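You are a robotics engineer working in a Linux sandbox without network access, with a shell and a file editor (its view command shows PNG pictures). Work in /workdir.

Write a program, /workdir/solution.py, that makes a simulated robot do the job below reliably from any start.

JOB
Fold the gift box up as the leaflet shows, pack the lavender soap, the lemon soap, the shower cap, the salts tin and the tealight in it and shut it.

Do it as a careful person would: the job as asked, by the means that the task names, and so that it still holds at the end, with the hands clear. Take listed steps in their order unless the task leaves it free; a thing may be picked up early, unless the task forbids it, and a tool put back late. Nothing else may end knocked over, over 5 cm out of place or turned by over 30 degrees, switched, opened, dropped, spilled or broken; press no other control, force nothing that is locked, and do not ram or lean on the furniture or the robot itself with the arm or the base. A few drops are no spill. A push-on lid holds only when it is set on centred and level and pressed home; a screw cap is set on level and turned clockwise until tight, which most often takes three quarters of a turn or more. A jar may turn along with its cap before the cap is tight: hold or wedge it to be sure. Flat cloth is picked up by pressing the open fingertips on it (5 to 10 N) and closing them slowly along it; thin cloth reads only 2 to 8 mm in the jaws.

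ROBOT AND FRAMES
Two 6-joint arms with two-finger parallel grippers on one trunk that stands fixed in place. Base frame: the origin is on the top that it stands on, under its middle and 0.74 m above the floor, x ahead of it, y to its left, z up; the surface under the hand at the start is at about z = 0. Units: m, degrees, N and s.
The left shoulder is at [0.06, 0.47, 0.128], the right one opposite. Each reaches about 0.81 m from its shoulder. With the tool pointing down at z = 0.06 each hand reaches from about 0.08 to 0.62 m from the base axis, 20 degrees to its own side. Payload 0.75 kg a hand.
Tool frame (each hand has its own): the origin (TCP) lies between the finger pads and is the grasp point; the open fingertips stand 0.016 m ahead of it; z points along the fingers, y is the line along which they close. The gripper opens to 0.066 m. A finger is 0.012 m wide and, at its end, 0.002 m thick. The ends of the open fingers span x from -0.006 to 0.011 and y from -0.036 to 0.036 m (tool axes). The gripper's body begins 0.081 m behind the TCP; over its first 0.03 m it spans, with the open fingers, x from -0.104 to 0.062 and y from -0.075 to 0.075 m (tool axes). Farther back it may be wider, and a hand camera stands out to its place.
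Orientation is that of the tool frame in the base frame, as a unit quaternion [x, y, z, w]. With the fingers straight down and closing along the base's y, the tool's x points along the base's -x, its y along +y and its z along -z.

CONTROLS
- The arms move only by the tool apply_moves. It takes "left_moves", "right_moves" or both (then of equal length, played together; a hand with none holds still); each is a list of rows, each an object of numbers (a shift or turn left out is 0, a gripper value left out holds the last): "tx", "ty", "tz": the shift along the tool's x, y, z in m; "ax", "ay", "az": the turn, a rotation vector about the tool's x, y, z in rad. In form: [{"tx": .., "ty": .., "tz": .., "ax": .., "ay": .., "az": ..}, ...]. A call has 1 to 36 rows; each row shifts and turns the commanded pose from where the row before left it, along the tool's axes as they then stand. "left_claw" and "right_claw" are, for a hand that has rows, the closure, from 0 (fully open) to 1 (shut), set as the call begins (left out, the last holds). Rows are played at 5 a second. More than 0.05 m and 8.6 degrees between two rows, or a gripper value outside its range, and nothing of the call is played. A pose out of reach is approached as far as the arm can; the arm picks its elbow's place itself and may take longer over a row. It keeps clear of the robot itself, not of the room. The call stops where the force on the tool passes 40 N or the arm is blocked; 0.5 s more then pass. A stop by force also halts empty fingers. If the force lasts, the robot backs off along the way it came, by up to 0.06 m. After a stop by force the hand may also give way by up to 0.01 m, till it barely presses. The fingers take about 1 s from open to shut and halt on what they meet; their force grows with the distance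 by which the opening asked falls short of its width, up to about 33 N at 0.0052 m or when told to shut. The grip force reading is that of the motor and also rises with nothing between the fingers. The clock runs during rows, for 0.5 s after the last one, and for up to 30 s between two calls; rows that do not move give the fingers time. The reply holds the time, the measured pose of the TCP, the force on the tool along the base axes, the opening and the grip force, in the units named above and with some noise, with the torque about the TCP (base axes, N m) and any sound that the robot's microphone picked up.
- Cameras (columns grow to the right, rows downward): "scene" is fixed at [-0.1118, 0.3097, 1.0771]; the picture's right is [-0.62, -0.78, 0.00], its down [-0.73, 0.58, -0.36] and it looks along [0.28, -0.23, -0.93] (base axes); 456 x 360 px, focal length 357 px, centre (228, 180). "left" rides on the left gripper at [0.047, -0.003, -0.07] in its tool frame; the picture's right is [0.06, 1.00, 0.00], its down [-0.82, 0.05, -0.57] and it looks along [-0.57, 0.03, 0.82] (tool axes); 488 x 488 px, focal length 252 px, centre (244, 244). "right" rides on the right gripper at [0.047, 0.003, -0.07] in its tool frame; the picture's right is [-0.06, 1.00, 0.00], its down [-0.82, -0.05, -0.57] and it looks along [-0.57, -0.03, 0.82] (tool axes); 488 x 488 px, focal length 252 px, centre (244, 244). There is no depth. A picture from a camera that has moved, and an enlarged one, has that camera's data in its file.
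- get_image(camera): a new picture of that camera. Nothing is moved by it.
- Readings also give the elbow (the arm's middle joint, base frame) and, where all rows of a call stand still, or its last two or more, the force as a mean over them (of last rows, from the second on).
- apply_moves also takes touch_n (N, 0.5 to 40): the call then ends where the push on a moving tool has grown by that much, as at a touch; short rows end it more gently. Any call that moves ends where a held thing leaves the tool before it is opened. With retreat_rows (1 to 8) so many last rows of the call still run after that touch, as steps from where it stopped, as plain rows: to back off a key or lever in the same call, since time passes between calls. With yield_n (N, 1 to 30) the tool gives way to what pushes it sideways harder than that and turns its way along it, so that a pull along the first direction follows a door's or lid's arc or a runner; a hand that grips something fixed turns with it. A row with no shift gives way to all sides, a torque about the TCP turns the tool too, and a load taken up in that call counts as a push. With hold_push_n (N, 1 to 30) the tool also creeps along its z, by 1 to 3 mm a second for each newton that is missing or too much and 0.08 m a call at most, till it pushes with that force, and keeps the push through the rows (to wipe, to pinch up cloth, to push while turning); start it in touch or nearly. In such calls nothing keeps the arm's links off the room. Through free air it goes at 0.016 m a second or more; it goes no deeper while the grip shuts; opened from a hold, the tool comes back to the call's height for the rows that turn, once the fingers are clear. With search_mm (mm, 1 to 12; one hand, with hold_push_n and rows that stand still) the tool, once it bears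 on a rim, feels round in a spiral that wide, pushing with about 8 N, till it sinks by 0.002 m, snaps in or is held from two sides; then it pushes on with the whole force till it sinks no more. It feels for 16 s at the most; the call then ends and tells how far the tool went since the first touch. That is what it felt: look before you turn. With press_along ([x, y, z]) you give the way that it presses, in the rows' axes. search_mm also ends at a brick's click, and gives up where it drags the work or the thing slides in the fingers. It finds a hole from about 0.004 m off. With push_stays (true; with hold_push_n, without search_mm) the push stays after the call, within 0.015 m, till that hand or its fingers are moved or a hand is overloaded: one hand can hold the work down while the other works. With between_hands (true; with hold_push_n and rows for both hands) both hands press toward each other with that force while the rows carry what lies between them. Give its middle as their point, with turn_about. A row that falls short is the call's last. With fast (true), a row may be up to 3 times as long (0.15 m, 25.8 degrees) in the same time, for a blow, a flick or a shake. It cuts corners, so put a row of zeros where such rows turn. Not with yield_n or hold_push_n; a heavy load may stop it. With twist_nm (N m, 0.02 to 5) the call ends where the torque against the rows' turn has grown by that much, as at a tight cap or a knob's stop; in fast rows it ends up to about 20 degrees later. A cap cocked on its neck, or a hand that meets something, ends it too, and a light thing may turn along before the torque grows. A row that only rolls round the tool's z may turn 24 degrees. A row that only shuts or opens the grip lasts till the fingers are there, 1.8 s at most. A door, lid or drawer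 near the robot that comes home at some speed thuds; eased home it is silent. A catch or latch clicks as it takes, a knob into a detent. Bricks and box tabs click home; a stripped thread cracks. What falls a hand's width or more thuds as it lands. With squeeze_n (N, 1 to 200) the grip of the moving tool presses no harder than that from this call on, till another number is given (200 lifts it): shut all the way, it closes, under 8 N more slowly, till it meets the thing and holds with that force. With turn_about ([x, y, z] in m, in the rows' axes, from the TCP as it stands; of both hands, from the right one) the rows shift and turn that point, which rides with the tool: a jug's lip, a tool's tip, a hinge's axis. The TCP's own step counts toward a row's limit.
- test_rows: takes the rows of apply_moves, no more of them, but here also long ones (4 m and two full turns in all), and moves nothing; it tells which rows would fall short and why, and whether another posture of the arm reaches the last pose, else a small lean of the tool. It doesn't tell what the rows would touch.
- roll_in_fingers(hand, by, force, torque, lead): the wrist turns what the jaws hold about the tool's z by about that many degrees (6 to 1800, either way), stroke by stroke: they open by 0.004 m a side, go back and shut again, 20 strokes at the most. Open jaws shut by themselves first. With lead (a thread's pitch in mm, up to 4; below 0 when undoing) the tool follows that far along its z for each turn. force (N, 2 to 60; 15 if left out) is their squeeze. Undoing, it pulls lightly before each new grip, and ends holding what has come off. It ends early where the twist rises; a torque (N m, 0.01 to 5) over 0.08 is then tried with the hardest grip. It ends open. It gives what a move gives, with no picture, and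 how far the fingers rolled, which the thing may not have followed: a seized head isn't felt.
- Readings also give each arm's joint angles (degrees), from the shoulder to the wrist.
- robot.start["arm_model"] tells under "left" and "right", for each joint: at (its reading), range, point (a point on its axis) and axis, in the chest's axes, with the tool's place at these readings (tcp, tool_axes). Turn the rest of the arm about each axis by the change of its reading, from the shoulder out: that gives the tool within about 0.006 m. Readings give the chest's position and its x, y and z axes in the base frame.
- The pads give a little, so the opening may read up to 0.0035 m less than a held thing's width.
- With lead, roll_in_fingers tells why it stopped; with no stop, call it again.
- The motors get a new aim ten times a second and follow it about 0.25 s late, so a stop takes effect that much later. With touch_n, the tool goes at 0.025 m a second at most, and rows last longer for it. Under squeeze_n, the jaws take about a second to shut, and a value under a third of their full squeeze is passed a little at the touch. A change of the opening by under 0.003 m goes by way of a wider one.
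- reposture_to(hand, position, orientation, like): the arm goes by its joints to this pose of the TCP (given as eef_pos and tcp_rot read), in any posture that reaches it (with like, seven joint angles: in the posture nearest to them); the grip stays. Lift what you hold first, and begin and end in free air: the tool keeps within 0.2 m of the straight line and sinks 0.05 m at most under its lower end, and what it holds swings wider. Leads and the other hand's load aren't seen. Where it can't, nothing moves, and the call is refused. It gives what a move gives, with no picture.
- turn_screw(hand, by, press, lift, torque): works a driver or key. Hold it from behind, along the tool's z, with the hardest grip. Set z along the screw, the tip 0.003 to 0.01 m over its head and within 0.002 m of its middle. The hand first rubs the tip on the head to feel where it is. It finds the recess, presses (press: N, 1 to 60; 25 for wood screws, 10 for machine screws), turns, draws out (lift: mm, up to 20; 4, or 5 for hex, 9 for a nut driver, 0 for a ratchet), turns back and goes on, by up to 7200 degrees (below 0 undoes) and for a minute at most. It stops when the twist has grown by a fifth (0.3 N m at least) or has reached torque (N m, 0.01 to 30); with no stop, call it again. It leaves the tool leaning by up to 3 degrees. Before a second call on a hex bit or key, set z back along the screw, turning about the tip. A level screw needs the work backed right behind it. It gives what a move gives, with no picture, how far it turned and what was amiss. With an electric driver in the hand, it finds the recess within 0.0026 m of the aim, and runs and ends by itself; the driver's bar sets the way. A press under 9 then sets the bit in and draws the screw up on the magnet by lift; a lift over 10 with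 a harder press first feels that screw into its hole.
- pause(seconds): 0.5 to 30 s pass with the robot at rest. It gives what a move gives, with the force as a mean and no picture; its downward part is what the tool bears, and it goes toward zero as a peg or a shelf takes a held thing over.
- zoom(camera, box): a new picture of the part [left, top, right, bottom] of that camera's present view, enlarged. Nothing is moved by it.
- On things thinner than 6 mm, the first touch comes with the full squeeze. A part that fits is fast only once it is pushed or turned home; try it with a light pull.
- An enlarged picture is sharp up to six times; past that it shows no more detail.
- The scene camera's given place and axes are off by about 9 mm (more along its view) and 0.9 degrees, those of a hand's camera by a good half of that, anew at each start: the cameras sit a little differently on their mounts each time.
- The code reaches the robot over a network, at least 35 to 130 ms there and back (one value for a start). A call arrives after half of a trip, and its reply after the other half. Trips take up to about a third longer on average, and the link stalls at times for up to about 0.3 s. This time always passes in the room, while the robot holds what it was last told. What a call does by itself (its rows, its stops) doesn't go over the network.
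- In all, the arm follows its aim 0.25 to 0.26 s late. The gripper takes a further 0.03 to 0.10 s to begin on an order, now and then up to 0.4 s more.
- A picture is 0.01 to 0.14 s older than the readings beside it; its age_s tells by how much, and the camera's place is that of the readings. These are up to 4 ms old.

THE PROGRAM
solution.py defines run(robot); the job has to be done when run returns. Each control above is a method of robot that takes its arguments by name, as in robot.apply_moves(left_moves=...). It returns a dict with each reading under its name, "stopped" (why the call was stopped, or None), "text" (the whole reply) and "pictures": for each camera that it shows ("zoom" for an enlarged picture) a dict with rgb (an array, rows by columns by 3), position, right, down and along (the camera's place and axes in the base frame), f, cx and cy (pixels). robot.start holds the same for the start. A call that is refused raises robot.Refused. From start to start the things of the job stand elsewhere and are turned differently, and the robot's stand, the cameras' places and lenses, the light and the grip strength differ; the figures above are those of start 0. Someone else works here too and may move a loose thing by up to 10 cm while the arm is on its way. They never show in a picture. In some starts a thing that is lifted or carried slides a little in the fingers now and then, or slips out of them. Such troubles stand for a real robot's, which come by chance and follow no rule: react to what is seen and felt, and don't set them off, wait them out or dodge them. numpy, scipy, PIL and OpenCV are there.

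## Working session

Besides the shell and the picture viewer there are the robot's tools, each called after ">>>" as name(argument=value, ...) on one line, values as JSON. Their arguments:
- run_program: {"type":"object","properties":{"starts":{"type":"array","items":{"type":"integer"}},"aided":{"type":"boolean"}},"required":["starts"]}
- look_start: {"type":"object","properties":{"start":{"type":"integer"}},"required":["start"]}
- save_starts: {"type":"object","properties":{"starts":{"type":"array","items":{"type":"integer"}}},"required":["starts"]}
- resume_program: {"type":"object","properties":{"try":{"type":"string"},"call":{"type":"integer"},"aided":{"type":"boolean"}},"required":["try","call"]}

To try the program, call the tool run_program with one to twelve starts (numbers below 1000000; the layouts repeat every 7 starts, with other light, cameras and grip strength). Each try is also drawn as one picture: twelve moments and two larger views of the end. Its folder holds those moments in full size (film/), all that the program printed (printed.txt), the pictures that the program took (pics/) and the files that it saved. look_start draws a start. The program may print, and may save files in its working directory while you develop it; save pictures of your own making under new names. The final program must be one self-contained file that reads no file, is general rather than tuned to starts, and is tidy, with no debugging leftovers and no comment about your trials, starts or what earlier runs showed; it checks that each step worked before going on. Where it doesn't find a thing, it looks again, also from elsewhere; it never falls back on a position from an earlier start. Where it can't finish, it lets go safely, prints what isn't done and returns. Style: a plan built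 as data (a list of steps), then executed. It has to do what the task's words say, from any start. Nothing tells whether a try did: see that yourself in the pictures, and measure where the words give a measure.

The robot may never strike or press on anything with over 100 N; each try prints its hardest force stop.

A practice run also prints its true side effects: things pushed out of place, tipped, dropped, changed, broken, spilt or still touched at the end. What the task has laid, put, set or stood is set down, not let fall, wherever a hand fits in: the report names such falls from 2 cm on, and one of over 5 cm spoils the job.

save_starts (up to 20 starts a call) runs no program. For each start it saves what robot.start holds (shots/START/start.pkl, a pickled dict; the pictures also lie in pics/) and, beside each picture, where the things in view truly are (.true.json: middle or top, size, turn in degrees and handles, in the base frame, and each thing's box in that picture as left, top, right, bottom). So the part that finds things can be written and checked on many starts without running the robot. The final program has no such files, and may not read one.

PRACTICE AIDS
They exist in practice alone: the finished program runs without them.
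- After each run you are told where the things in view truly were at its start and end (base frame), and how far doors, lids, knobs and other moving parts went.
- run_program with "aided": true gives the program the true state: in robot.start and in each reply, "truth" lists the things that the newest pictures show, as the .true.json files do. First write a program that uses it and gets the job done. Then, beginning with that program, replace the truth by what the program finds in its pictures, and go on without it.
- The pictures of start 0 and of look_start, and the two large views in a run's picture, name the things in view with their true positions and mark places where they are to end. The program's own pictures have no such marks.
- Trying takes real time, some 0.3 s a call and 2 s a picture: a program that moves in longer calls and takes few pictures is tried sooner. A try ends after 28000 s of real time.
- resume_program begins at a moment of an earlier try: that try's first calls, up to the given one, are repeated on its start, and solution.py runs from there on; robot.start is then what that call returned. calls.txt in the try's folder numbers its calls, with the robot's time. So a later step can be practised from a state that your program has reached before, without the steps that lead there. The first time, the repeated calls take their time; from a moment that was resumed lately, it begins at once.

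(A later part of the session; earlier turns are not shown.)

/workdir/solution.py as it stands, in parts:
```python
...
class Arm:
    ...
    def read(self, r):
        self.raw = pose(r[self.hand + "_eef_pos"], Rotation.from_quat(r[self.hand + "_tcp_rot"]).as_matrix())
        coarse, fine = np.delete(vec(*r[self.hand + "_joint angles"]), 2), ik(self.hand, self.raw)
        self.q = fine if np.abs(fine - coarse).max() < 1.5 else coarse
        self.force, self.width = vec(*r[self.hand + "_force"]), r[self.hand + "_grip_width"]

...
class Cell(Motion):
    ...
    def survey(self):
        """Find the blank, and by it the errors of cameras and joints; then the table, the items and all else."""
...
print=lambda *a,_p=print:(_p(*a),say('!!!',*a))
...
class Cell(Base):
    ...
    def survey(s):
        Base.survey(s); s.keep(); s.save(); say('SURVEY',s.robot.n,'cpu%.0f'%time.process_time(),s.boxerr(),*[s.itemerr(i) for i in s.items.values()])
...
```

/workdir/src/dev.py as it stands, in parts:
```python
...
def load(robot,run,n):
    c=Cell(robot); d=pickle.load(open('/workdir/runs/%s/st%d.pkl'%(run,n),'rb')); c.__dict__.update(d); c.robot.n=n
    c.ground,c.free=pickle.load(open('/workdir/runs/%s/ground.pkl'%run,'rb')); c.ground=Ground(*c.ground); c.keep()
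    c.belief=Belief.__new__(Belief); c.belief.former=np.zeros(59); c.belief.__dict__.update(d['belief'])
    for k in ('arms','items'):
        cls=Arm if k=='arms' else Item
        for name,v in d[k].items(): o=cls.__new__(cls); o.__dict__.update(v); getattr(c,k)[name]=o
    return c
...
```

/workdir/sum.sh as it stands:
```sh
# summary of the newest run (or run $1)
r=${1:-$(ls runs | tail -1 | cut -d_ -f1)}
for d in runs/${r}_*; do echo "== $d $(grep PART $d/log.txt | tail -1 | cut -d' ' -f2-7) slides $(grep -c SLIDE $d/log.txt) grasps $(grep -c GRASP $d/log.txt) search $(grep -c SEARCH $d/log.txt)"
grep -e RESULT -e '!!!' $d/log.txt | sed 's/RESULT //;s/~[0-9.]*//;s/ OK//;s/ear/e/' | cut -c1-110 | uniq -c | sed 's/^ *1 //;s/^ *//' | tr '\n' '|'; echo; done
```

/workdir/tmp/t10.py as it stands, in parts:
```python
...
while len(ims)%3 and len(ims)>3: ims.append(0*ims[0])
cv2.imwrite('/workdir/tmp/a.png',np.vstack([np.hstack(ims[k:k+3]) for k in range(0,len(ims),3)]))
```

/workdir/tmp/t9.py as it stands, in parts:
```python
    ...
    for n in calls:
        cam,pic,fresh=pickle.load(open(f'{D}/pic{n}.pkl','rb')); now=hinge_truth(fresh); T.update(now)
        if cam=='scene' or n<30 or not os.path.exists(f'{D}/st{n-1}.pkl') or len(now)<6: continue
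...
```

>>> run_program(starts=[1,3,4,6])

```text
start 1: the program ran to its end; ended at 1531 s after 614 calls; force stops 0; side effects: none; picture: runs/082_start1/film.png
truly, at the start (base frame, m): gift box middle [0.151, -0.222, 0.002], turned 4.0 degrees; lavender soap middle [0.271, 0.378, 0.01], turned 110.0 degrees; gift box inside top [0.15, -0.22, 0.003], turned 4.0 degrees; lemon soap middle [0.108, 0.326, 0.01], turned -141.0 degrees; shower cap middle [0.199, 0.511, 0.009], turned 153.0 degrees; tealight middle [0.241, 0.302, 0.009], turned 86.0 degrees; gift box right front ear middle [0.287, -0.33, 0.002], turned to -0.0 degrees (shut 90.0, open 0.0); gift box inner wall middle [0.163, -0.399, 0.002], turned to -0.0 degrees (shut 90.0, open 0.0); gift box wall top middle [0.161, -0.37, 0.002], turned to -0.0 degrees (shut 90.0, open 0.0); gift box front wall middle [0.159, -0.34, 0.002], turned to -0.0 degrees (shut 90.0, open 0.0); gift box right side middle [0.278, -0.213, 0.002], turned to 0.0 degrees (shut 90.0, open 0.0); gift box lid flap middle [0.126, 0.117, 0.002], turned to 0.0 degrees (shut 90.0, open 0.0); gift box left front ear middle [0.031, -0.348, 0.002], turned to -0.0 degrees (shut 90.0, open 0.0); gift box right lid wing middle [0.251, 0.02, 0.002], turned to 0.0 degrees (shut 90.0, open 0.0); gift box right back ear middle [0.27, -0.096, 0.002], turned to 0.0 degrees (shut 90.0, open 0.0)
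truly, at the end (base frame, m): lemon soap middle [0.141, 0.298, 0.01], turned -163.0 degrees; gift box wall top middle [0.237, -0.179, 0.055], turned to 81.3 degrees (shut 90.0, open 0.0); gift box front wall middle [0.237, -0.182, 0.028], turned to 89.5 degrees (shut 90.0, open 0.0); gift box inner wall middle [0.237, -0.175, 0.029], turned to 97.8 degrees (shut 90.0, open 0.0); gift box lid middle [0.239, -0.083, 0.053], turned to 93.0 degrees (shut 90.0, open 0.0)
truly, parts that move: gift box right front ear turns from 90 (shut) to 0 (open) degrees: -0 at the start, -31.4 to 152.3 on the way, 89.6 at the end; gift box inner wall turns from 90 (shut) to 0 (open) degrees: -0 at the start, -0 to 109.4 on the way, 97.8 at the end; gift box wall top turns from 90 (shut) to 0 (open) degrees: -0 at the start, -0 to 97.8 on the way, 81.3 at the end; gift box front wall turns from 90 (shut) to 0 (open) degrees: -0 at the start, -0 to 90.5 on the way, 89.5 at the end; gift box right side turns from 90 (shut) to 0 (open) degrees: 0 at the start, 0 to 147.7 on the way, 89.4 at the end; gift box lid flap turns from 90 (shut) to 0 (open) degrees: 0 at the start, 0 to 116.1 on the way, 86.8 at the end; gift box left front ear turns from 90 (shut) to 0 (open) degrees: -0 at the start, -44.1 to 152.2 on the way, 89.6 at the end; gift box right lid wing turns from 90 (shut) to 0 (open) degrees: 0 at the start, 0 to 157.1 on the way, 91.4 at the end
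fold the lid's wings and flap up: the flap does not come up
pack the five items: the lemon soap is not in the fingers
pack the five items: the box has moved
The box is folded, packed and shut.

start 3: the program ran to its end; ended at 23 s after 5 calls; force stops 0; side effects: none; picture: runs/082_start3/film.png
truly, at the start (base frame, m): gift box middle [0.202, -0.157, 0.002], turned -30.0 degrees; lavender soap middle [0.126, 0.351, 0.01], turned 108.0 degrees; gift box inside top [0.203, -0.155, 0.003], turned -30.0 degrees; lemon soap middle [0.159, 0.256, 0.01], turned -164.0 degrees; shower cap middle [0.273, 0.477, 0.009], turned 134.0 degrees; salts tin middle [0.063, 0.103, 0.01], turned 71.0 degrees; tealight middle [0.319, 0.234, 0.009], turned 76.0 degrees; gift box lid middle [0.318, 0.043, 0.002], turned to 0.0 degrees (shut 90.0, open 0.0); gift box back wall middle [0.262, -0.055, 0.002], turned to -0.0 degrees (shut 90.0, open 0.0); gift box left lid wing middle [0.218, 0.105, 0.002], turned to 0.0 degrees (shut 90.0, open 0.0); gift box right lid wing middle [0.422, -0.013, 0.002], turned to 0.0 degrees (shut 90.0, open 0.0); gift box left back ear middle [0.151, 0.009, 0.002], turned to 0.0 degrees (shut 90.0, open 0.0); gift box lid flap middle [0.373, 0.137, 0.002], turned to 0.0 degrees (shut 90.0, open 0.0); gift box right back ear middle [0.372, -0.12, 0.002], turned to 0.0 degrees (shut 90.0, open 0.0); gift box left side middle [0.091, -0.092, 0.002], turned to 0.0 degrees (shut 90.0, open 0.0); gift box right side middle [0.313, -0.221, 0.002], turned to 0.0 degrees (shut 90.0, open 0.0)
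truly, at the end (base frame, m): gift box middle [0.202, -0.157, 0.002], turned -30.0 degrees; lavender soap middle [0.126, 0.351, 0.01], turned 108.0 degrees; gift box inside top [0.203, -0.155, 0.003], turned -30.0 degrees; lemon soap middle [0.159, 0.256, 0.01], turned -164.0 degrees; shower cap middle [0.273, 0.477, 0.009], turned 134.0 degrees; salts tin middle [0.063, 0.103, 0.01], turned 71.0 degrees; tealight middle [0.319, 0.234, 0.009], turned 76.0 degrees; gift box right front ear middle [0.254, -0.323, 0.002], turned to -0.0 degrees (shut 90.0, open 0.0); gift box inner wall middle [0.113, -0.31, 0.002], turned to -0.0 degrees (shut 90.0, open 0.0); gift box right side middle [0.313, -0.221, 0.002], turned to 0.0 degrees (shut 90.0, open 0.0); gift box wall top middle [0.128, -0.285, 0.002], turned to -0.0 degrees (shut 90.0, open 0.0); gift box front wall middle [0.143, -0.259, 0.002], turned to -0.0 degrees (shut 90.0, open 0.0); gift box lid flap middle [0.373, 0.137, 0.002], turned to 0.0 degrees (shut 90.0, open 0.0); gift box right back ear middle [0.372, -0.12, 0.002], turned to 0.0 degrees (shut 90.0, open 0.0)
truly, parts that move: gift box lid turns from 90 (shut) to 0 (open) degrees: 0 at the start, 0 to 0 on the way, 0 at the end; gift box back wall turns from 90 (shut) to 0 (open) degrees: -0 at the start, -0 to -0 on the way, -0 at the end; gift box left lid wing turns from 90 (shut) to 0 (open) degrees: 0 at the start, 0 to 0 on the way, 0 at the end; gift box right lid wing turns from 90 (shut) to 0 (open) degrees: 0 at the start, 0 to 0 on the way, 0 at the end; gift box left back ear turns from 90 (shut) to 0 (open) degrees: 0 at the start, 0 to 0 on the way, 0 at the end; gift box lid flap turns from 90 (shut) to 0 (open) degrees: 0 at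 the start, 0 to 0 on the way, 0 at the end; gift box right back ear turns from 90 (shut) to 0 (open) degrees: 0 at the start, 0 to 0 on the way, 0 at the end; gift box left side turns from 90 (shut) to 0 (open) degrees: 0 at the start, 0 to 0 on the way, 0 at the end
Stopped (a pose was out of reach). Not done: fold both sides up; turn the four ears in; stand the front wall up and roll it over; fold the lid's wings and flap up; pack the five items; raise the back wall and shut the lid.

start 4: the program ran to its end; ended at 1182 s after 490 calls; force stops 0; side effects: none; picture: runs/082_start4/film.png
truly, at the start (base frame, m): gift box middle [0.229, -0.203, 0.002], turned -8.0 degrees; lavender soap middle [0.191, 0.353, 0.01], turned 120.0 degrees; gift box inside top [0.229, -0.201, 0.003], turned -8.0 degrees; lemon soap middle [0.132, 0.243, 0.01], turned -162.0 degrees; shower cap middle [0.236, 0.468, 0.009], turned -178.0 degrees; salts tin middle [0.221, 0.24, 0.01], turned 62.0 degrees; tealight middle [0.394, 0.271, 0.009], turned 116.0 degrees; gift box right front ear middle [0.339, -0.337, 0.002], turned to -0.0 degrees (shut 90.0, open 0.0); gift box inner wall middle [0.204, -0.379, 0.002], turned to -0.0 degrees (shut 90.0, open 0.0); gift box wall top middle [0.208, -0.35, 0.002], turned to -0.0 degrees (shut 90.0, open 0.0); gift box front wall middle [0.212, -0.32, 0.002], turned to -0.0 degrees (shut 90.0, open 0.0); gift box right side middle [0.355, -0.221, 0.002], turned to 0.0 degrees (shut 90.0, open 0.0); gift box left front ear middle [0.085, -0.301, 0.002], turned to -0.0 degrees (shut 90.0, open 0.0); gift box right back ear middle [0.372, -0.105, 0.002], turned to 0.0 degrees (shut 90.0, open 0.0)
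truly, at the end (base frame, m): gift box wall top middle [0.19, -0.124, 0.055], turned to 81.3 degrees (shut 90.0, open 0.0); gift box inner wall middle [0.191, -0.12, 0.03], turned to 97.9 degrees (shut 90.0, open 0.0)
truly, parts that move: gift box right front ear turns from 90 (shut) to 0 (open) degrees: -0 at the start, -23.9 to 152.3 on the way, 89.6 at the end; gift box inner wall turns from 90 (shut) to 0 (open) degrees: -0 at the start, -0 to 100.5 on the way, 97.9 at the end; gift box wall top turns from 90 (shut) to 0 (open) degrees: -0 at the start, -0 to 98.1 on the way, 81.3 at the end; gift box front wall turns from 90 (shut) to 0 (open) degrees: -0 at the start, -0 to 90.6 on the way, 89.5 at the end; gift box right side turns from 90 (shut) to 0 (open) degrees: 0 at the start, 0 to 144.9 on the way, 89.4 at the end; gift box left front ear turns from 90 (shut) to 0 (open) degrees: -0 at the start, -28.3 to 151.3 on the way, 89.6 at the end; gift box right back ear turns from 90 (shut) to 0 (open) degrees: 0 at the start, -23.9 to 164 on the way, 99.3 at the end; gift box lid flap turns from 90 (shut) to 0 (open) degrees: 0 at the start, -0.1 to 115.3 on the way, 88 at the end
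The box is folded, packed and shut.

start 6: the program ran to its end; ended at 1189 s after 485 calls; force stops 0; side effects: none; picture: runs/082_start6/film.png
truly, at the start (base frame, m): gift box middle [0.168, -0.202, 0.002], turned 2.0 degrees; lavender soap middle [0.171, 0.356, 0.01], turned 118.0 degrees; gift box inside top [0.168, -0.2, 0.003], turned 2.0 degrees; lemon soap middle [0.089, 0.291, 0.01], turned 177.0 degrees; shower cap middle [0.256, 0.416, 0.009], turned 179.0 degrees; salts tin middle [0.187, 0.232, 0.01], turned 62.0 degrees; tealight middle [0.293, 0.212, 0.009], turned 121.0 degrees; gift box right front ear middle [0.3, -0.315, 0.002], turned to -0.0 degrees (shut 90.0, open 0.0); gift box inner wall middle [0.174, -0.379, 0.002], turned to -0.0 degrees (shut 90.0, open 0.0); gift box wall top middle [0.173, -0.35, 0.002], turned to -0.0 degrees (shut 90.0, open 0.0); gift box front wall middle [0.172, -0.32, 0.002], turned to -0.0 degrees (shut 90.0, open 0.0); gift box right side middle [0.296, -0.198, 0.002], turned to 0.0 degrees (shut 90.0, open 0.0); gift box left front ear middle [0.044, -0.323, 0.002], turned to -0.0 degrees (shut 90.0, open 0.0); gift box lid flap middle [0.157, 0.138, 0.002], turned to 0.0 degrees (shut 90.0, open 0.0)
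truly, at the end (base frame, m): gift box wall top middle [0.216, -0.132, 0.055], turned to 81.5 degrees (shut 90.0, open 0.0); gift box inner wall middle [0.217, -0.128, 0.029], turned to 97.6 degrees (shut 90.0, open 0.0); gift box lid flap middle [0.217, -0.123, 0.027], turned to 85.9 degrees (shut 90.0, open 0.0)
truly, parts that move: gift box right front ear turns from 90 (shut) to 0 (open) degrees: -0 at the start, -27.9 to 152.2 on the way, 89.6 at the end; gift box inner wall turns from 90 (shut) to 0 (open) degrees: -0 at the start, -0.9 to 109.4 on the way, 97.6 at the end; gift box wall top turns from 90 (shut) to 0 (open) degrees: -0 at the start, -0 to 97.8 on the way, 81.5 at the end; gift box front wall turns from 90 (shut) to 0 (open) degrees: -0 at the start, -0 to 90.5 on the way, 89.5 at the end; gift box right side turns from 90 (shut) to 0 (open) degrees: 0 at the start, 0 to 146.9 on the way, 90.7 at the end; gift box left front ear turns from 90 (shut) to 0 (open) degrees: -0 at the start, -62.6 to 151.6 on the way, 89.6 at the end; gift box lid flap turns from 90 (shut) to 0 (open) degrees: 0 at the start, 0 to 114.1 on the way, 85.9 at the end; gift box right lid wing turns from 90 (shut) to 0 (open) degrees: 0 at the start, 0 to 153.3 on the way, 88.9 at the end
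The box is folded, packed and shut.
```

View /workdir/runs/082_start1/film.png

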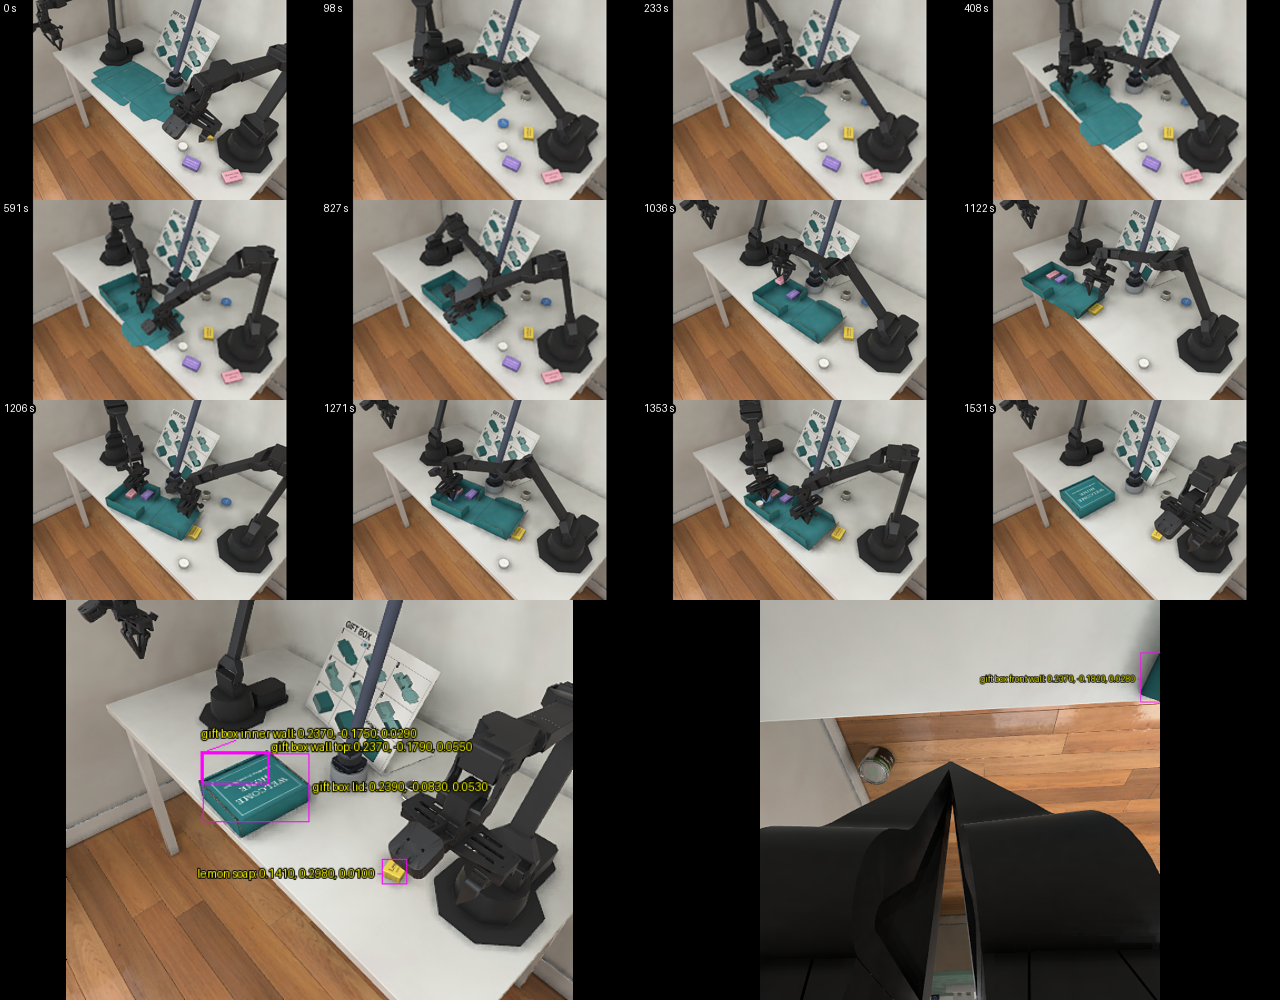

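```bash
cd /workdir; sh sum.sh 082 | cut -c1-1000; tail -8 runs/082_start3/log.txt | cut -c1-330; sed -n '/STEP pack/,/STEP raise/p' runs/082_start1/log.txt | grep -v '^  [0-9]' | cut -c1-150
```

```text
== runs/082_start1 lid tuck_lid 598 t1485 real1475 left slides 8 grasps 8 search 1
side+ 86.9 None|side- 88.7 None|back e+ 87.9 None|front e- 87.9 None|back e- 88.2 None|front e+ 87.6 None|front 50.9 None top=45(None) inner=3(None)|front 95.4 None top=81(None) inner=99(None)|flap 68.0 None|wing- 99.1 None|!!! fold the lid's wings and flap up: the flap does not come up|wing+ -0.0 None NOT DONE|wing+ 92.9 None|!!! pack the five items: the lemon soap is not in the fingers|!!! pack the five items: the box has moved|back 18.1 None lid=0(None)|lid 34.0 None back=43(None)|lid 91.5 None back=88(None)|!!! The box is folded, packed and shut.|
== runs/082_start3  slides 0 grasps 0 search 0
!!! Stopped (a pose was out of reach). Not done: fold both sides up; turn the four es in; stand the front wall|
== runs/082_start4 lid tuck_lid 471 t1125 real1030 left slides 5 grasps 8 search 0
side+ 85.3 None|side- 86.9 None|front e+ 87.6 None|back e+ 87.6 None|front e- 86.7 None|back e- 87.4 None|front 50.3 None top=44(None) inner=5(None)|front 91.1 None top=81(None) inner=99(None)|flap 66.5 None|wing- 93.7 None|wing+ 86.1 None|back 20.2 None lid=-1(None)|lid 32.6 None back=45(None)|lid 89.5 None back=91(None)|!!! The box is folded, packed and shut.|
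== runs/082_start6 lid tuck_lid 468 t1137 real1043 left slides 3 grasps 7 search 0
side+ 86.6 None|side- 93.4 None|front e+ 87.4 None|back e+ 87.5 None|front e- 87.1 None|back e- 88.5 None|front -1.9 None top=24(None) inner=-21(None) NOT DONE|front 50.8 None top=48(None) inner=5(None)|front 92.4 None top=81(None) inner=99(None)|flap 66.8 None|wing- 95.5 None|wing+ 90.7 None|back 20.5 None lid=0(None)|lid 30.8 None back=46(None)|lid 91.2 None back=89(None)|!!! The box is folded, packed and shut.|
  1 l t8 at 317 290 299 err 0.9 -0.5 -0.8 F 2 -1 2 w66.1    
  3 r t12 at 140 -303 536 err -184.7 -24.7 230 F 0 1 4 w66.0    bow: [-0.0731, -0.5135, 0.4]
right hand out of reach, approached as far as the arm can: row 13 (row 13: the arm can't take that pose from this posture; short by 0.008 m and 2.0 degrees)
right joints a
!!! Stopped (a pose was out of reach). Not done: fold both sides up; turn the four ears in; stand the front wall up and roll it over; fold the lid's wings and flap up; pack the five items; raise the back wall and shut the lid.
  4 l t19 at 301 470 261 err -1.2 0.1 -1.1 F 1 1 0 w66.1    
  5 r t23 at 301 -468 257 err -0.7 2 -4.8 F 0 0 0 w66.0    
STEP pack the five items 397
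 * 398 scene x1 0.95 box 204 -131 2 0s
PART lavender soap pack 398 t905 real868  box 204 -131 2
GRASP lavender soap left to 153 -97
 * sees True 0.96 lav
 * 408 left x2 0.95 box 204 -133 2 3s
 * sees True 0.83 lav
 * sees True 0.96 lav
 * 414 scene x1 0.99 box 204 -134 2 0s
GRASP tealight left to 290 350
 * sees True 1.00 tea
 * 421 left x1 0.95 box 206 -134 3 0s
 * sees True 0.74 tea
 * sees True 1.00 tea
 * 430 right x2 0.98 box 204 -134 2 1s
SLIDE to 176 -50 7
 * 436 right x2 0.98 box 183 -57 7 2s
PART shower cap pack 436 t994 real941  box 183 -57 7
PULL shower cap 198 509
 * sees True 0.91 sho
 * sees True 0.94 sho
  pulled 284 530
GRASP shower cap left to 139 -93
 * sees True 0.76 sho
 * 454 left x2 0.95 box 183 -57 7 front=90~2() 2s
 * sees True 0.81 sho
 * sees True 0.99 sho
 * 460 scene x1 0.99 box 183 -56 7 1s
PART lemon soap pack 460 t1045 real978  box 183 -56 7
PULL lemon soap 106 324
 * sees True 0.97 lem
 * sees True 0.63 lem
  pulled 123 293
GRASP lemon soap left to 218 -13
 * sees True 0.99 lem
SEARCH lemon soap lem
  found 0.95 lem
!!! pack the five items: the lemon soap is not in the fingers
 * 483 scene x1 0.94 box 222 -53 14 1s
PART lemon soap pack 483 t1090 real1013  box 222 -53 14
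GRASP lemon soap left to 252 -6
 * sees True 0.96 lem
 * 491 left x2 0.19 box 223 -53 14 3s
 * sees True 0.83 lem
 * sees True 0.71 lem
 * 497 scene x1 0.67 box 286 -142 16 back=159~8() side-=107~8() 12s
 * 500 left x2 0.95 box 319 -341 11 back=-0~8() side+=83~1() side-=94~8() 23s
!!! pack the five items: the box has moved
 * 502 scene x1 0.97 box 319 -343 11 5s
 * 506 right x2 0.95 box 319 -344 11 7s
SLIDE to 200 -50 15
 * 513 right x2 0.97 box 217 -64 16 back=2~8() 9s
PART salts tin pack 513 t1204 real1172  box 217 -64 16
GRASP salts tin left to 236 -79
 * sees True 0.97 sal
 * 521 left x1 0.89 box 219 -66 17 side-=88~1() 2s
 * sees True 0.82 sal
 * sees True 0.66 sal
 * 527 scene x1 0.93 box 218 -63 17 3s
 * 530 left x2 0.92 box 217 -63 17 side+=86~2() 4s
SLIDE to 200 -50 15
 * 536 left x2 0.93 box 198 -52 17 6s
PART tealight pack 536 t1270 real1237  box 198 -52 17
GRASP tealight left to 267 -64
 * sees True 0.97 tea
 * 544 left x2 0.92 box 198 -51 17 8s
 * sees True 0.94 tea
 * sees True 1.00 tea
STEP raise the back wall and shut the lid 549
```

```bash
cd /workdir; cat > tmp/pics.py <<'EOF'
# montage of the program's pictures: run call call ... (or a-b)
import pickle,sys,os,cv2,numpy as np
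D='/workdir/runs/'+sys.argv[1]; ims=[]; S=int(os.environ.get('S',300)); C=int(os.environ.get('C',4))
for a in sys.argv[2:]:
    lo,hi=(a.split('-')*2)[:2]
    for n in range(int(lo),int(hi)+1):
        if os.path.exists(f'{D}/pic{n}.pkl'):
            cam,pic,_=pickle.load(open(f'{D}/pic{n}.pkl','rb')); im=np.ascontiguousarray(pic['rgb'][...,::-1]); o=np.zeros((488,488,3),'u1'); o[:im.shape[0],:im.shape[1]]=im[:488,:488]
            o=cv2.resize(o,(S,S),interpolation=cv2.INTER_AREA); cv2.putText(o,f'{n} {cam}',(4,14),0,.5,(255,0,255),1); ims.append(o)
while len(ims)%C and len(ims)>C: ims.append(0*ims[0])
cv2.imwrite('/workdir/tmp/a.png',np.vstack([np.hstack(ims[k:k+C]) for k in range(0,len(ims),C)]))
EOF
python3 tmp/pics.py 082_start1 460-497; sed -n '/PULL lemon/,/the box has moved/p' runs/082_start1/log.txt | grep '^  [0-9]' | cut -c1-110
```

```text
  462 l t1055 at -29 385 71 err -1.2 -1.5 -1.5 F 0 -2 1 w45.4    
  464 l t1057 at -27 386 73 err -0.1 -0.7 0.3 F 1 -1 -1 w10.4    
  465 l t1060 at -28 385 23 err 0 0.3 0.1 F 0 4 19 w0.2    
  466 l t1061 at -28 385 23 err 0 0 0 F -1 2 25 w0.2    
  467 l t1063 at -15 353 23 err -0.3 0.8 0.5 F 0 7 8 w0.2    
  468 l t1065 at -15 352 83 err -0.2 0.1 0.2 F 0 1 -1 w0.2    
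  469 l t1066 at -14 353 82 err 0.1 0.1 -0.7 F 0 1 0 w45.5    
  471 l t1075 at -17 361 66 err -0.3 0.6 -0.9 F 0 -1 -1 w66.0    
  473 l t1077 at -17 362 37 err 0.6 0.9 -0.3 F 1 -1 1 w66.0    
  474 l t1079 at -16 357 14 err 1.5 -3.6 7.1 F 0 2 21 w66.0    
  475 l t1081 at -14 355 14 err 2.6 -4.7 6.7 F -1 1 27 w60.8    
  476 l t1083 at -14 355 14 err 2.7 -5.1 6.8 F 0 2 27 w60.0    
  477 l t1085 at -15 354 11 err 1.7 -6 4.1 F 1 -4 13 w66.0    
  478 l t1087 at -18 362 76 err -0.9 1.1 -0.4 F 1 1 -1 w66.0    
  482 l t1090 at -18 362 147 err -1.2 1.2 0 F 0 0 -2 w66.0    
  484 l t1094 at -8 364 65 err -0.7 -0.1 -1.6 F 1 -1 0 w66.0    
  486 l t1096 at -7 364 36 err -0.2 0.2 -0.4 F 0 -1 0 w66.0    
  487 l t1098 at -6 362 7 err 0.7 -1.4 0.2 F -1 -1 1 w66.0    
  488 l t1100 at -6 363 8 err 0.9 -0.1 0.7 F 0 0 -1 w47.0    
  489 l t1104 at 43 39 80 err 3.8 1.4 5.3 F -1 3 -1 w44.8    
  492 l t1109 at 42 38 27 err 2.2 -0.2 1.7 F 0 -1 0 w44.6    
  493 l t1111 at 41 39 11 err 1.9 1.3 0 F 0 5 -1 w44.8    
  494 l t1112 at 41 36 13 err 1.8 -2.1 1.9 F 0 0 0 w51.7    
  495 l t1114 at 42 36 81 err 2.2 -1.4 4.9 F 0 -6 0 w51.6    
  498 l t1138 at 4 114 46 err 3.7 -7 20 F -1 -4 15 w0.4    
```

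View /workdir/tmp/a.png

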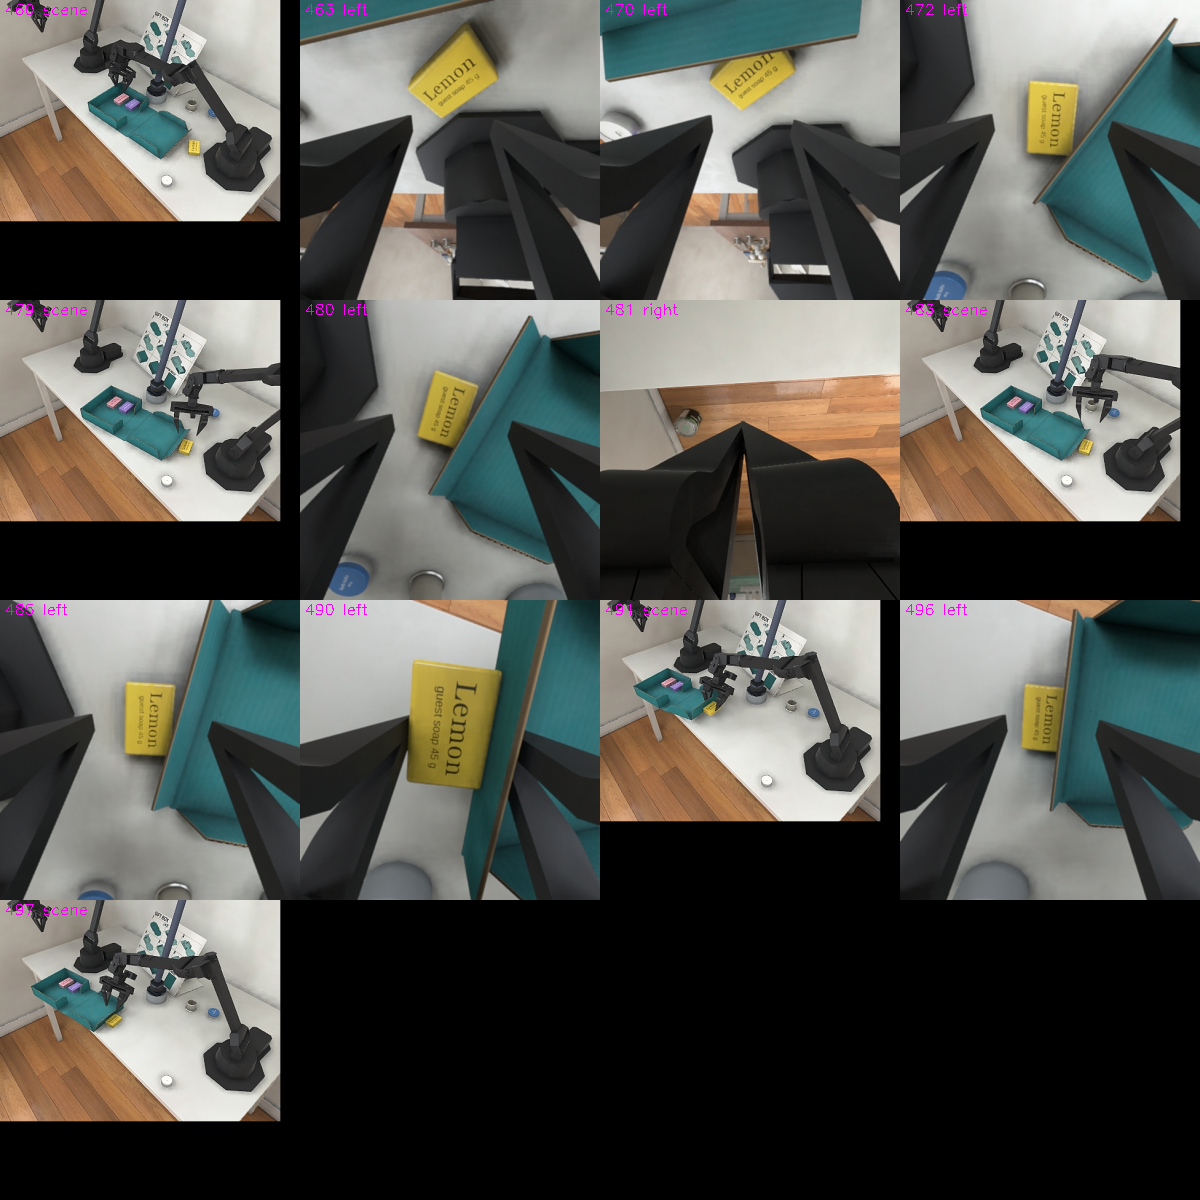

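```bash
cd /workdir; cat runs/082_start3/calls.txt | cut -c1-200 | head; cat > tmp/t11.py <<'EOF'
import os; os.environ['OPENBLAS_NUM_THREADS']='1'
import pickle,sys
exec(compile(open('/workdir/solution.py').read(),'/workdir/solution.py','exec')); import builtins; print=builtins.print
d=pickle.load(open('/workdir/runs/082_start3/st3.pkl','rb')); print(d['arms']['right']['q'],d['arms']['right']['goal'])
print(json.dumps(pickle.load(open('/workdir/runs/077_start3/survey.pkl','rb'))['start']['arm_model']['right'],default=str)[:900])
EOF
python3 tmp/t11.py; sed -n '/STEP stand/,/roll_front/p' runs/082_start6/log.txt | cut -c1-120 | head -40
```

```text
1 7.9 s apply_moves
2 8.0 s get_image
3 12.5 s apply_moves
4 19.0 s apply_moves
5 22.8 s apply_moves
[ 18.225  -38.4256  68.8147  39.4416 102.68   -17.4547] [ 18.225  -38.4256  68.8147  39.4416 102.68   -17.4547]
{"at": [64.17, 42.32, 0.0, 29.3, 0.01, 109.26, 63.98], "range": [[-175.0, 175.0], [-104.0, 70.0], [0.0, 0.0], [2.0, 178.0], [-175.0, 175.0], [-105.0, 126.0], [-175.0, 175.0]], "point": [[0.06, -0.47, -0.048], [0.06, -0.47, 0.0], [0.06, -0.47, 0.0], [0.1672, -0.2486, 0.1818], [0.2499, -0.0777, 0.2448], [0.2912, 0.0077, 0.2764], [0.2905, 0.0063, 0.1716]], "axis": [[0.0, 0.0, 1.0], [-0.9001, 0.4357, 0.0], [0.0, 0.0, 0.0], [-0.9001, 0.4357, 0.0], [0.4135, 0.8542, 0.3153], [-0.9001, 0.4356, 0.0002], [-0.0069, -0.0137, -0.9999]], "slides": [false, false, false, false, false, false, false], "tcp": [0.2899, 0.005, 0.0766], "tool_axes": [[-1.0, -0.0026, 0.0061], [-0.0027, 0.9999, -0.0137], [-0.0061, -0.0137, -0.9999]]}
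STEP stand the front wall up and roll it over 174
 * 175 scene x1 0.96 box 239 -114 -1 0s
  176 r t468 at 20 -116 39 err -0.1 -0.4 0.6 F 0 -1 -1 w0.0    
  177 r t472 at 2 -180 39 err 0.4 1.2 0.7 F 3 2 0 w65.8    
  178 l t476 at 1 56 40 err 0.6 0.5 1.1 F -1 -1 -1 w0.0    
 * 179 right x1 0.92 box 239 -114 -1 0s
PART front stand_front 179 t476 real495 right box 239 -114 -1
  180 l t478 at 0 57 2 err 0 1.9 -2.4 F -2 1 1 w0.0    
  181 l t479 at 0 57 2 err -0.1 1.9 -2.5 F 1 -5 7 w0.0    
  182 r t481 at 1 -179 2 err -0.9 -2.5 -0.8 F 1 0 6 w65.8    
  183 r t484 at 2 -170 3 err 0.2 0 0 F -1 -8 0 w65.8    
  183 l t484 at 0 57 1 err -0.4 2 -2.8 F 4 -6 27 w0.0    
  184 r t485 at 2 -169 3 err 0 0.2 0 F 2 -4 -1 w65.8    
  185 r t486 at 2 -169 7 err 0.1 0.3 1.4 F -1 -9 -2 w65.8    
  186 r t487 at 2 -170 7 err 0.2 0 0.9 F -2 -2 1 w65.8    
  187 r t489 at 2 -181 7 err -0.1 -0.7 0.9 F 1 1 -2 w65.8    
  188 r t491 at 1 -179 2 err -1.3 -1.9 -0.9 F -1 0 6 w65.8    
  189 r t494 at 2 -169 3 err -0.4 0.1 0.3 F 0 -6 -1 w65.8    
  189 l t494 at -1 57 1 err -0.5 2.3 -2.8 F 3 -4 25 w0.0    
  190 r t495 at 2 -169 3 err -0.4 0.6 0.6 F -3 -12 0 w65.8    
  191 r t498 at 2 -161 39 err 0 -0.2 2.3 F -1 -15 3 w65.8    
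 * 192 right x1 0.91 box 237 -115 -0 top=26~6() inner=6~7() 2s
  193 r t501 at 2 -179 31 err 0 -1.1 0.7 F 0 0 0 w65.8    
  193 l t501 at 2 59 1 err -0.3 3.1 -2.9 F 3 -3 13 w0.0    
  194 r t504 at 3 -167 18 err 0.8 0.5 2.5 F -1 -2 0 w65.8    
  195 r t506 at 0 -134 70 err -1.7 1.1 1 F 0 -1 -2 w65.8    
  196 r t508 at 0 -61 86 err -1.8 0 0 F -2 -2 0 w65.8    
  197 r t510 at 1 -35 61 err -1.2 0.5 -0.8 F 0 1 1 w65.8    
  197 l t510 at 2 59 1 err -0.3 2.9 -3.2 F 1 4 28 w0.0    
  199 r t517 at 0 -156 120 err -1.8 -0.1 0.7 F 2 2 -1 w65.8    
  199 l t517 at 2 59 1 err -0.3 2.9 -2.9 F 1 -3 15 w0.0    
 * 200 right x1 0.87 box 235 -115 -0 front=-4~2() top=27~5() inner=-18~5() 2s
PEEK front
  201 l t522 at 4 55 40 err 0.6 -0.7 0.9 F -1 1 -1 w0.0    
  202 r t524 at 68 -351 262 err -1 3.2 0.1 F 1 0 -2 w65.8    
  203 l t529 at 0 -36 129 err -0.2 -0.9 2.1 F 0 0 0 w66.1    
 * 204 left x1 0.96 box 237 -112 -0 2s
RESULT front -1.9~1.8 None top=24(None) inner=-21(None) NOT DONE
 * 205 scene x1 0.93 box 237 -111 -0 0s
  206 r t536 at 2 -183 38 err -0.4 -0.9 0.5 F 1 1 0 w65.8    
```

```bash
cd /workdir; awk '/PART wing\+/{n++} n==1' runs/082_start1/log.txt | sed -n '1,22p' | cut -c1-100; echo; awk '/PART wing\+/{n++} n==2' runs/082_start1/log.txt | sed -n '1,14p' | cut -c1-100; echo;  sed -n '/raise_lid/,$p' runs/082_start4/log.txt | cut -c1-120
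```

```text
PART wing+ fold_flap 298 t717 real704 left box 205 -128 1
  299 r t719 at -47 207 0 err -1.6 -3.1 -3.8 F -2 -2 6 w0.1    
  300 r t720 at -47 207 0 err -1.5 -3.1 -3.8 F -1 1 7 w0.1    
  301 l t722 at 115 213 6 err -1.3 2 1.3 F -3 5 7 w65.7    
  302 l t724 at 108 211 6 err -0.7 -0.5 1.3 F 10 -2 4 w66.0    
  302 r t724 at -46 207 0 err -1.2 -3.1 -4 F -5 2 24 w0.1    
  303 l t725 at 108 211 6 err -0.6 -0.4 1.1 F 8 1 5 w66.0    
  304 l t726 at 99 208 10 err -9.9 -3 2 F 2 0 -2 w66.0    
  305 l t728 at 103 209 10 err -5.9 -2.5 1.5 F -1 0 0 w65.9    
  306 l t729 at 120 212 9 err 0.5 0.6 1.2 F 0 1 0 w66.0    
  307 l t731 at 116 213 6 err 0.1 2.3 1.2 F -2 5 6 w65.4    
  308 l t733 at 108 212 7 err -0.6 1.4 1.5 F 10 -1 3 w65.9    
  308 r t733 at -46 207 0 err -1.1 -3.1 -4 F -7 5 33 w0.1    
  309 l t734 at 108 212 7 err -0.6 1.1 1.5 F 9 2 0 w65.9    
  310 l t737 at 83 210 37 err -15.7 -2.8 -0.7 F 3 -2 -1 w65.9    
 * 311 left x1 0.94 box 205 -128 1 wing+=0~2() 2s
  312 l t741 at 119 210 33 err 1.8 -1.4 3.1 F 2 -3 0 w65.9    
  312 r t741 at -47 207 0 err -1.2 -3 -4 F 0 -2 16 w0.1    
  313 l t743 at 116 212 4 err -0.1 1.3 -0.8 F 1 -1 1 w65.9    
  314 l t745 at 116 212 4 err 6.5 1.2 -1 F 17 -8 -5 w66.0    
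  314 r t745 at -47 207 0 err -1.1 -3.1 -4 F -5 4 29 w0.1    
  315 l t746 at 116 212 4 err 6.5 1.1 -0.9 F 20 -8 -8 w66.0    

PART wing+ fold_flap 375 t861 real827 left box 206 -131 1
  376 r t864 at -45 208 0 err -0.4 -1.8 -3.9 F -1 1 5 w0.1    
  377 r t865 at -45 208 0 err -0.3 -1.8 -4.1 F 1 4 10 w0.1    
  378 l t867 at 115 212 3 err -0.6 2.5 0.3 F -3 4 8 w65.2    
  379 l t869 at 108 209 3 err -0.8 -0.5 0.5 F 11 -5 4 w66.1    
  379 r t869 at -45 208 0 err -0.2 -1.9 -4.1 F -4 1 18 w0.1    
  380 l t870 at 108 210 3 err -0.9 -0.3 0.6 F 9 -3 0 w66.1    
  381 l t871 at 108 210 5 err -0.6 -0.1 -1 F 9 -4 -1 w66.1    
  382 l t872 at 108 210 8 err -1 -0.1 1.3 F 10 -2 -3 w66.1    
  383 l t874 at 105 208 7 err -3.5 -1.8 0.5 F -1 2 0 w66.1    
  384 l t875 at 121 210 9 err 0.7 -0.1 1.9 F 0 0 1 w66.1    
  385 l t877 at 115 211 3 err -0.5 1.3 0.4 F 0 0 11 w65.3    
  386 l t879 at 108 209 3 err -1 -0.4 0.6 F 10 -4 4 w66.3    
  386 r t879 at -45 208 -1 err -0.3 -2 -4.2 F -5 4 24 w0.1    

PART lid raise_lid 451 t1054 real970 left box 213 -24 -9
  452 r t1057 at 13 -19 27 err -0.7 0 -1 F 2 1 3 w0.0    
  453 r t1058 at 13 -19 27 err -0.8 -0.4 -1.2 F 2 2 9 w0.0    
  454 l t1061 at 3 301 68 err 2.7 0.7 0.8 F -1 3 -2 w0.0    
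  454 r t1061 at 13 -20 27 err -1.1 -1.7 -1.6 F 0 4 16 w0.0    
  455 l t1065 at 1 65 186 err 1 0.4 0.5 F 0 2 -1 w0.0    
  456 r t1067 at 0 -108 71 err -0.2 0.8 -0.6 F 0 3 1 w0.0    
 * 457 right x1 0.78 box 211 -27 -10 4s
  458 r t1073 at 0 -99 36 err 0 -0.6 -1.3 F 0 -1 0 w0.0    
  459 l t1076 at 1 -8 114 err 0.9 -1.3 0.3 F 0 0 2 w0.0    
  461 l t1085 at -1 226 177 err -1.2 0.7 0.3 F 2 -2 1 w0.0    
  462 r t1087 at 0 -108 72 err -0.1 0.8 0 F 0 1 -2 w0.0    
 * 463 right x1 0.82 box 211 -29 -10 3s
PEEK lid
  464 l t1095 at 2 509 263 err -3.7 1.9 0.5 F 1 -2 -1 w0.0    
  465 r t1102 at -63 64 253 err -3.5 1.1 -5.3 F 0 2 0 w65.6    
 * 466 right x1 0.97 box 210 -30 -10 back=45~1() 3s
RESULT lid 32.6~1.4 None back=45(None) OK
 * 467 scene x1 0.95 box 213 -30 -10 1s
  468 l t1110 at 36 195 104 err -1.5 -2.9 -0.6 F 0 0 -1 w66.0    
  470 r t1125 at 36 -111 72 err 1.3 0.8 2 F 2 2 0 w0.0    
 * 471 left x1 0.93 box 211 -30 -10 0s
PART lid tuck_lid 471 t1125 real1030 left box 211 -30 -10
  472 r t1128 at 37 -99 36 err 1.8 1.8 1.6 F 0 -2 0 w0.0    
  473 l t1131 at 43 70 60 err 5.3 1 2.3 F -2 10 4 w66.0    
  474 l t1133 at 42 70 59 err 9.4 2.5 3.7 F 2 8 3 w66.0    
  475 l t1134 at 41 70 57 err 12 3.6 3.3 F 2 10 4 w66.0    
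  476 r t1136 at 36 -140 135 err 0.7 -0.1 0.5 F 0 1 -2 w0.0    
 * 477 right x1 0.89 box 207 -35 -10 lid=61~2() 1s
  478 r t1139 at 34 -87 119 err -1.4 -1.4 -2.2 F -2 -3 -1 w0.0    
  479 r t1142 at 35 -72 107 err 0.5 0.8 1.3 F -1 -6 -1 w0.0    
  479 l t1142 at 39 67 60 err 1.1 -1.8 4 F -2 7 3 w66.0    
  480 r t1144 at 36 -82 59 err 1.3 0 0.8 F 0 -2 0 w0.0    
  480 l t1144 at 41 65 45 err 2.7 -2.8 4.3 F -1 4 6 w66.0    
  481 r t1146 at 35 -59 111 err -0.3 0.8 1.4 F 0 -1 -1 w0.0    
  482 r t1148 at 34 -62 56 err -1 -1.6 -3.3 F 0 1 1 w0.0    
  482 l t1148 at 40 65 38 err 1.9 -2.9 0.3 F 0 0 0 w66.0    
  483 l t1150 at 37 101 98 err -0.6 -3.6 -0.1 F 2 -2 -1 w66.0    
  485 r t1161 at 36 -131 152 err 0.5 1.1 2.5 F 0 3 -1 w0.0    
 * 486 right x1 0.96 box 208 -38 -10 back=99~2() lid=81~2() 2s
PEEK lid
  487 l t1167 at -1 518 263 err -2.6 1.4 0.4 F 0 -1 0 w66.0    
  488 r t1174 at -48 -3 200 err -1.4 -0.6 1.5 F 1 -4 -2 w65.7    
 * 489 right x1 0.96 box 205 -38 -10 back=91~1() lid=90~1() 4s
RESULT lid 89.5~0.8 None back=91(None) OK
!!! The box is folded, packed and shut.
  490 r t1182 at 171 -408 263 err -1 -0.8 0.5 F 1 -1 1 w65.7    
```

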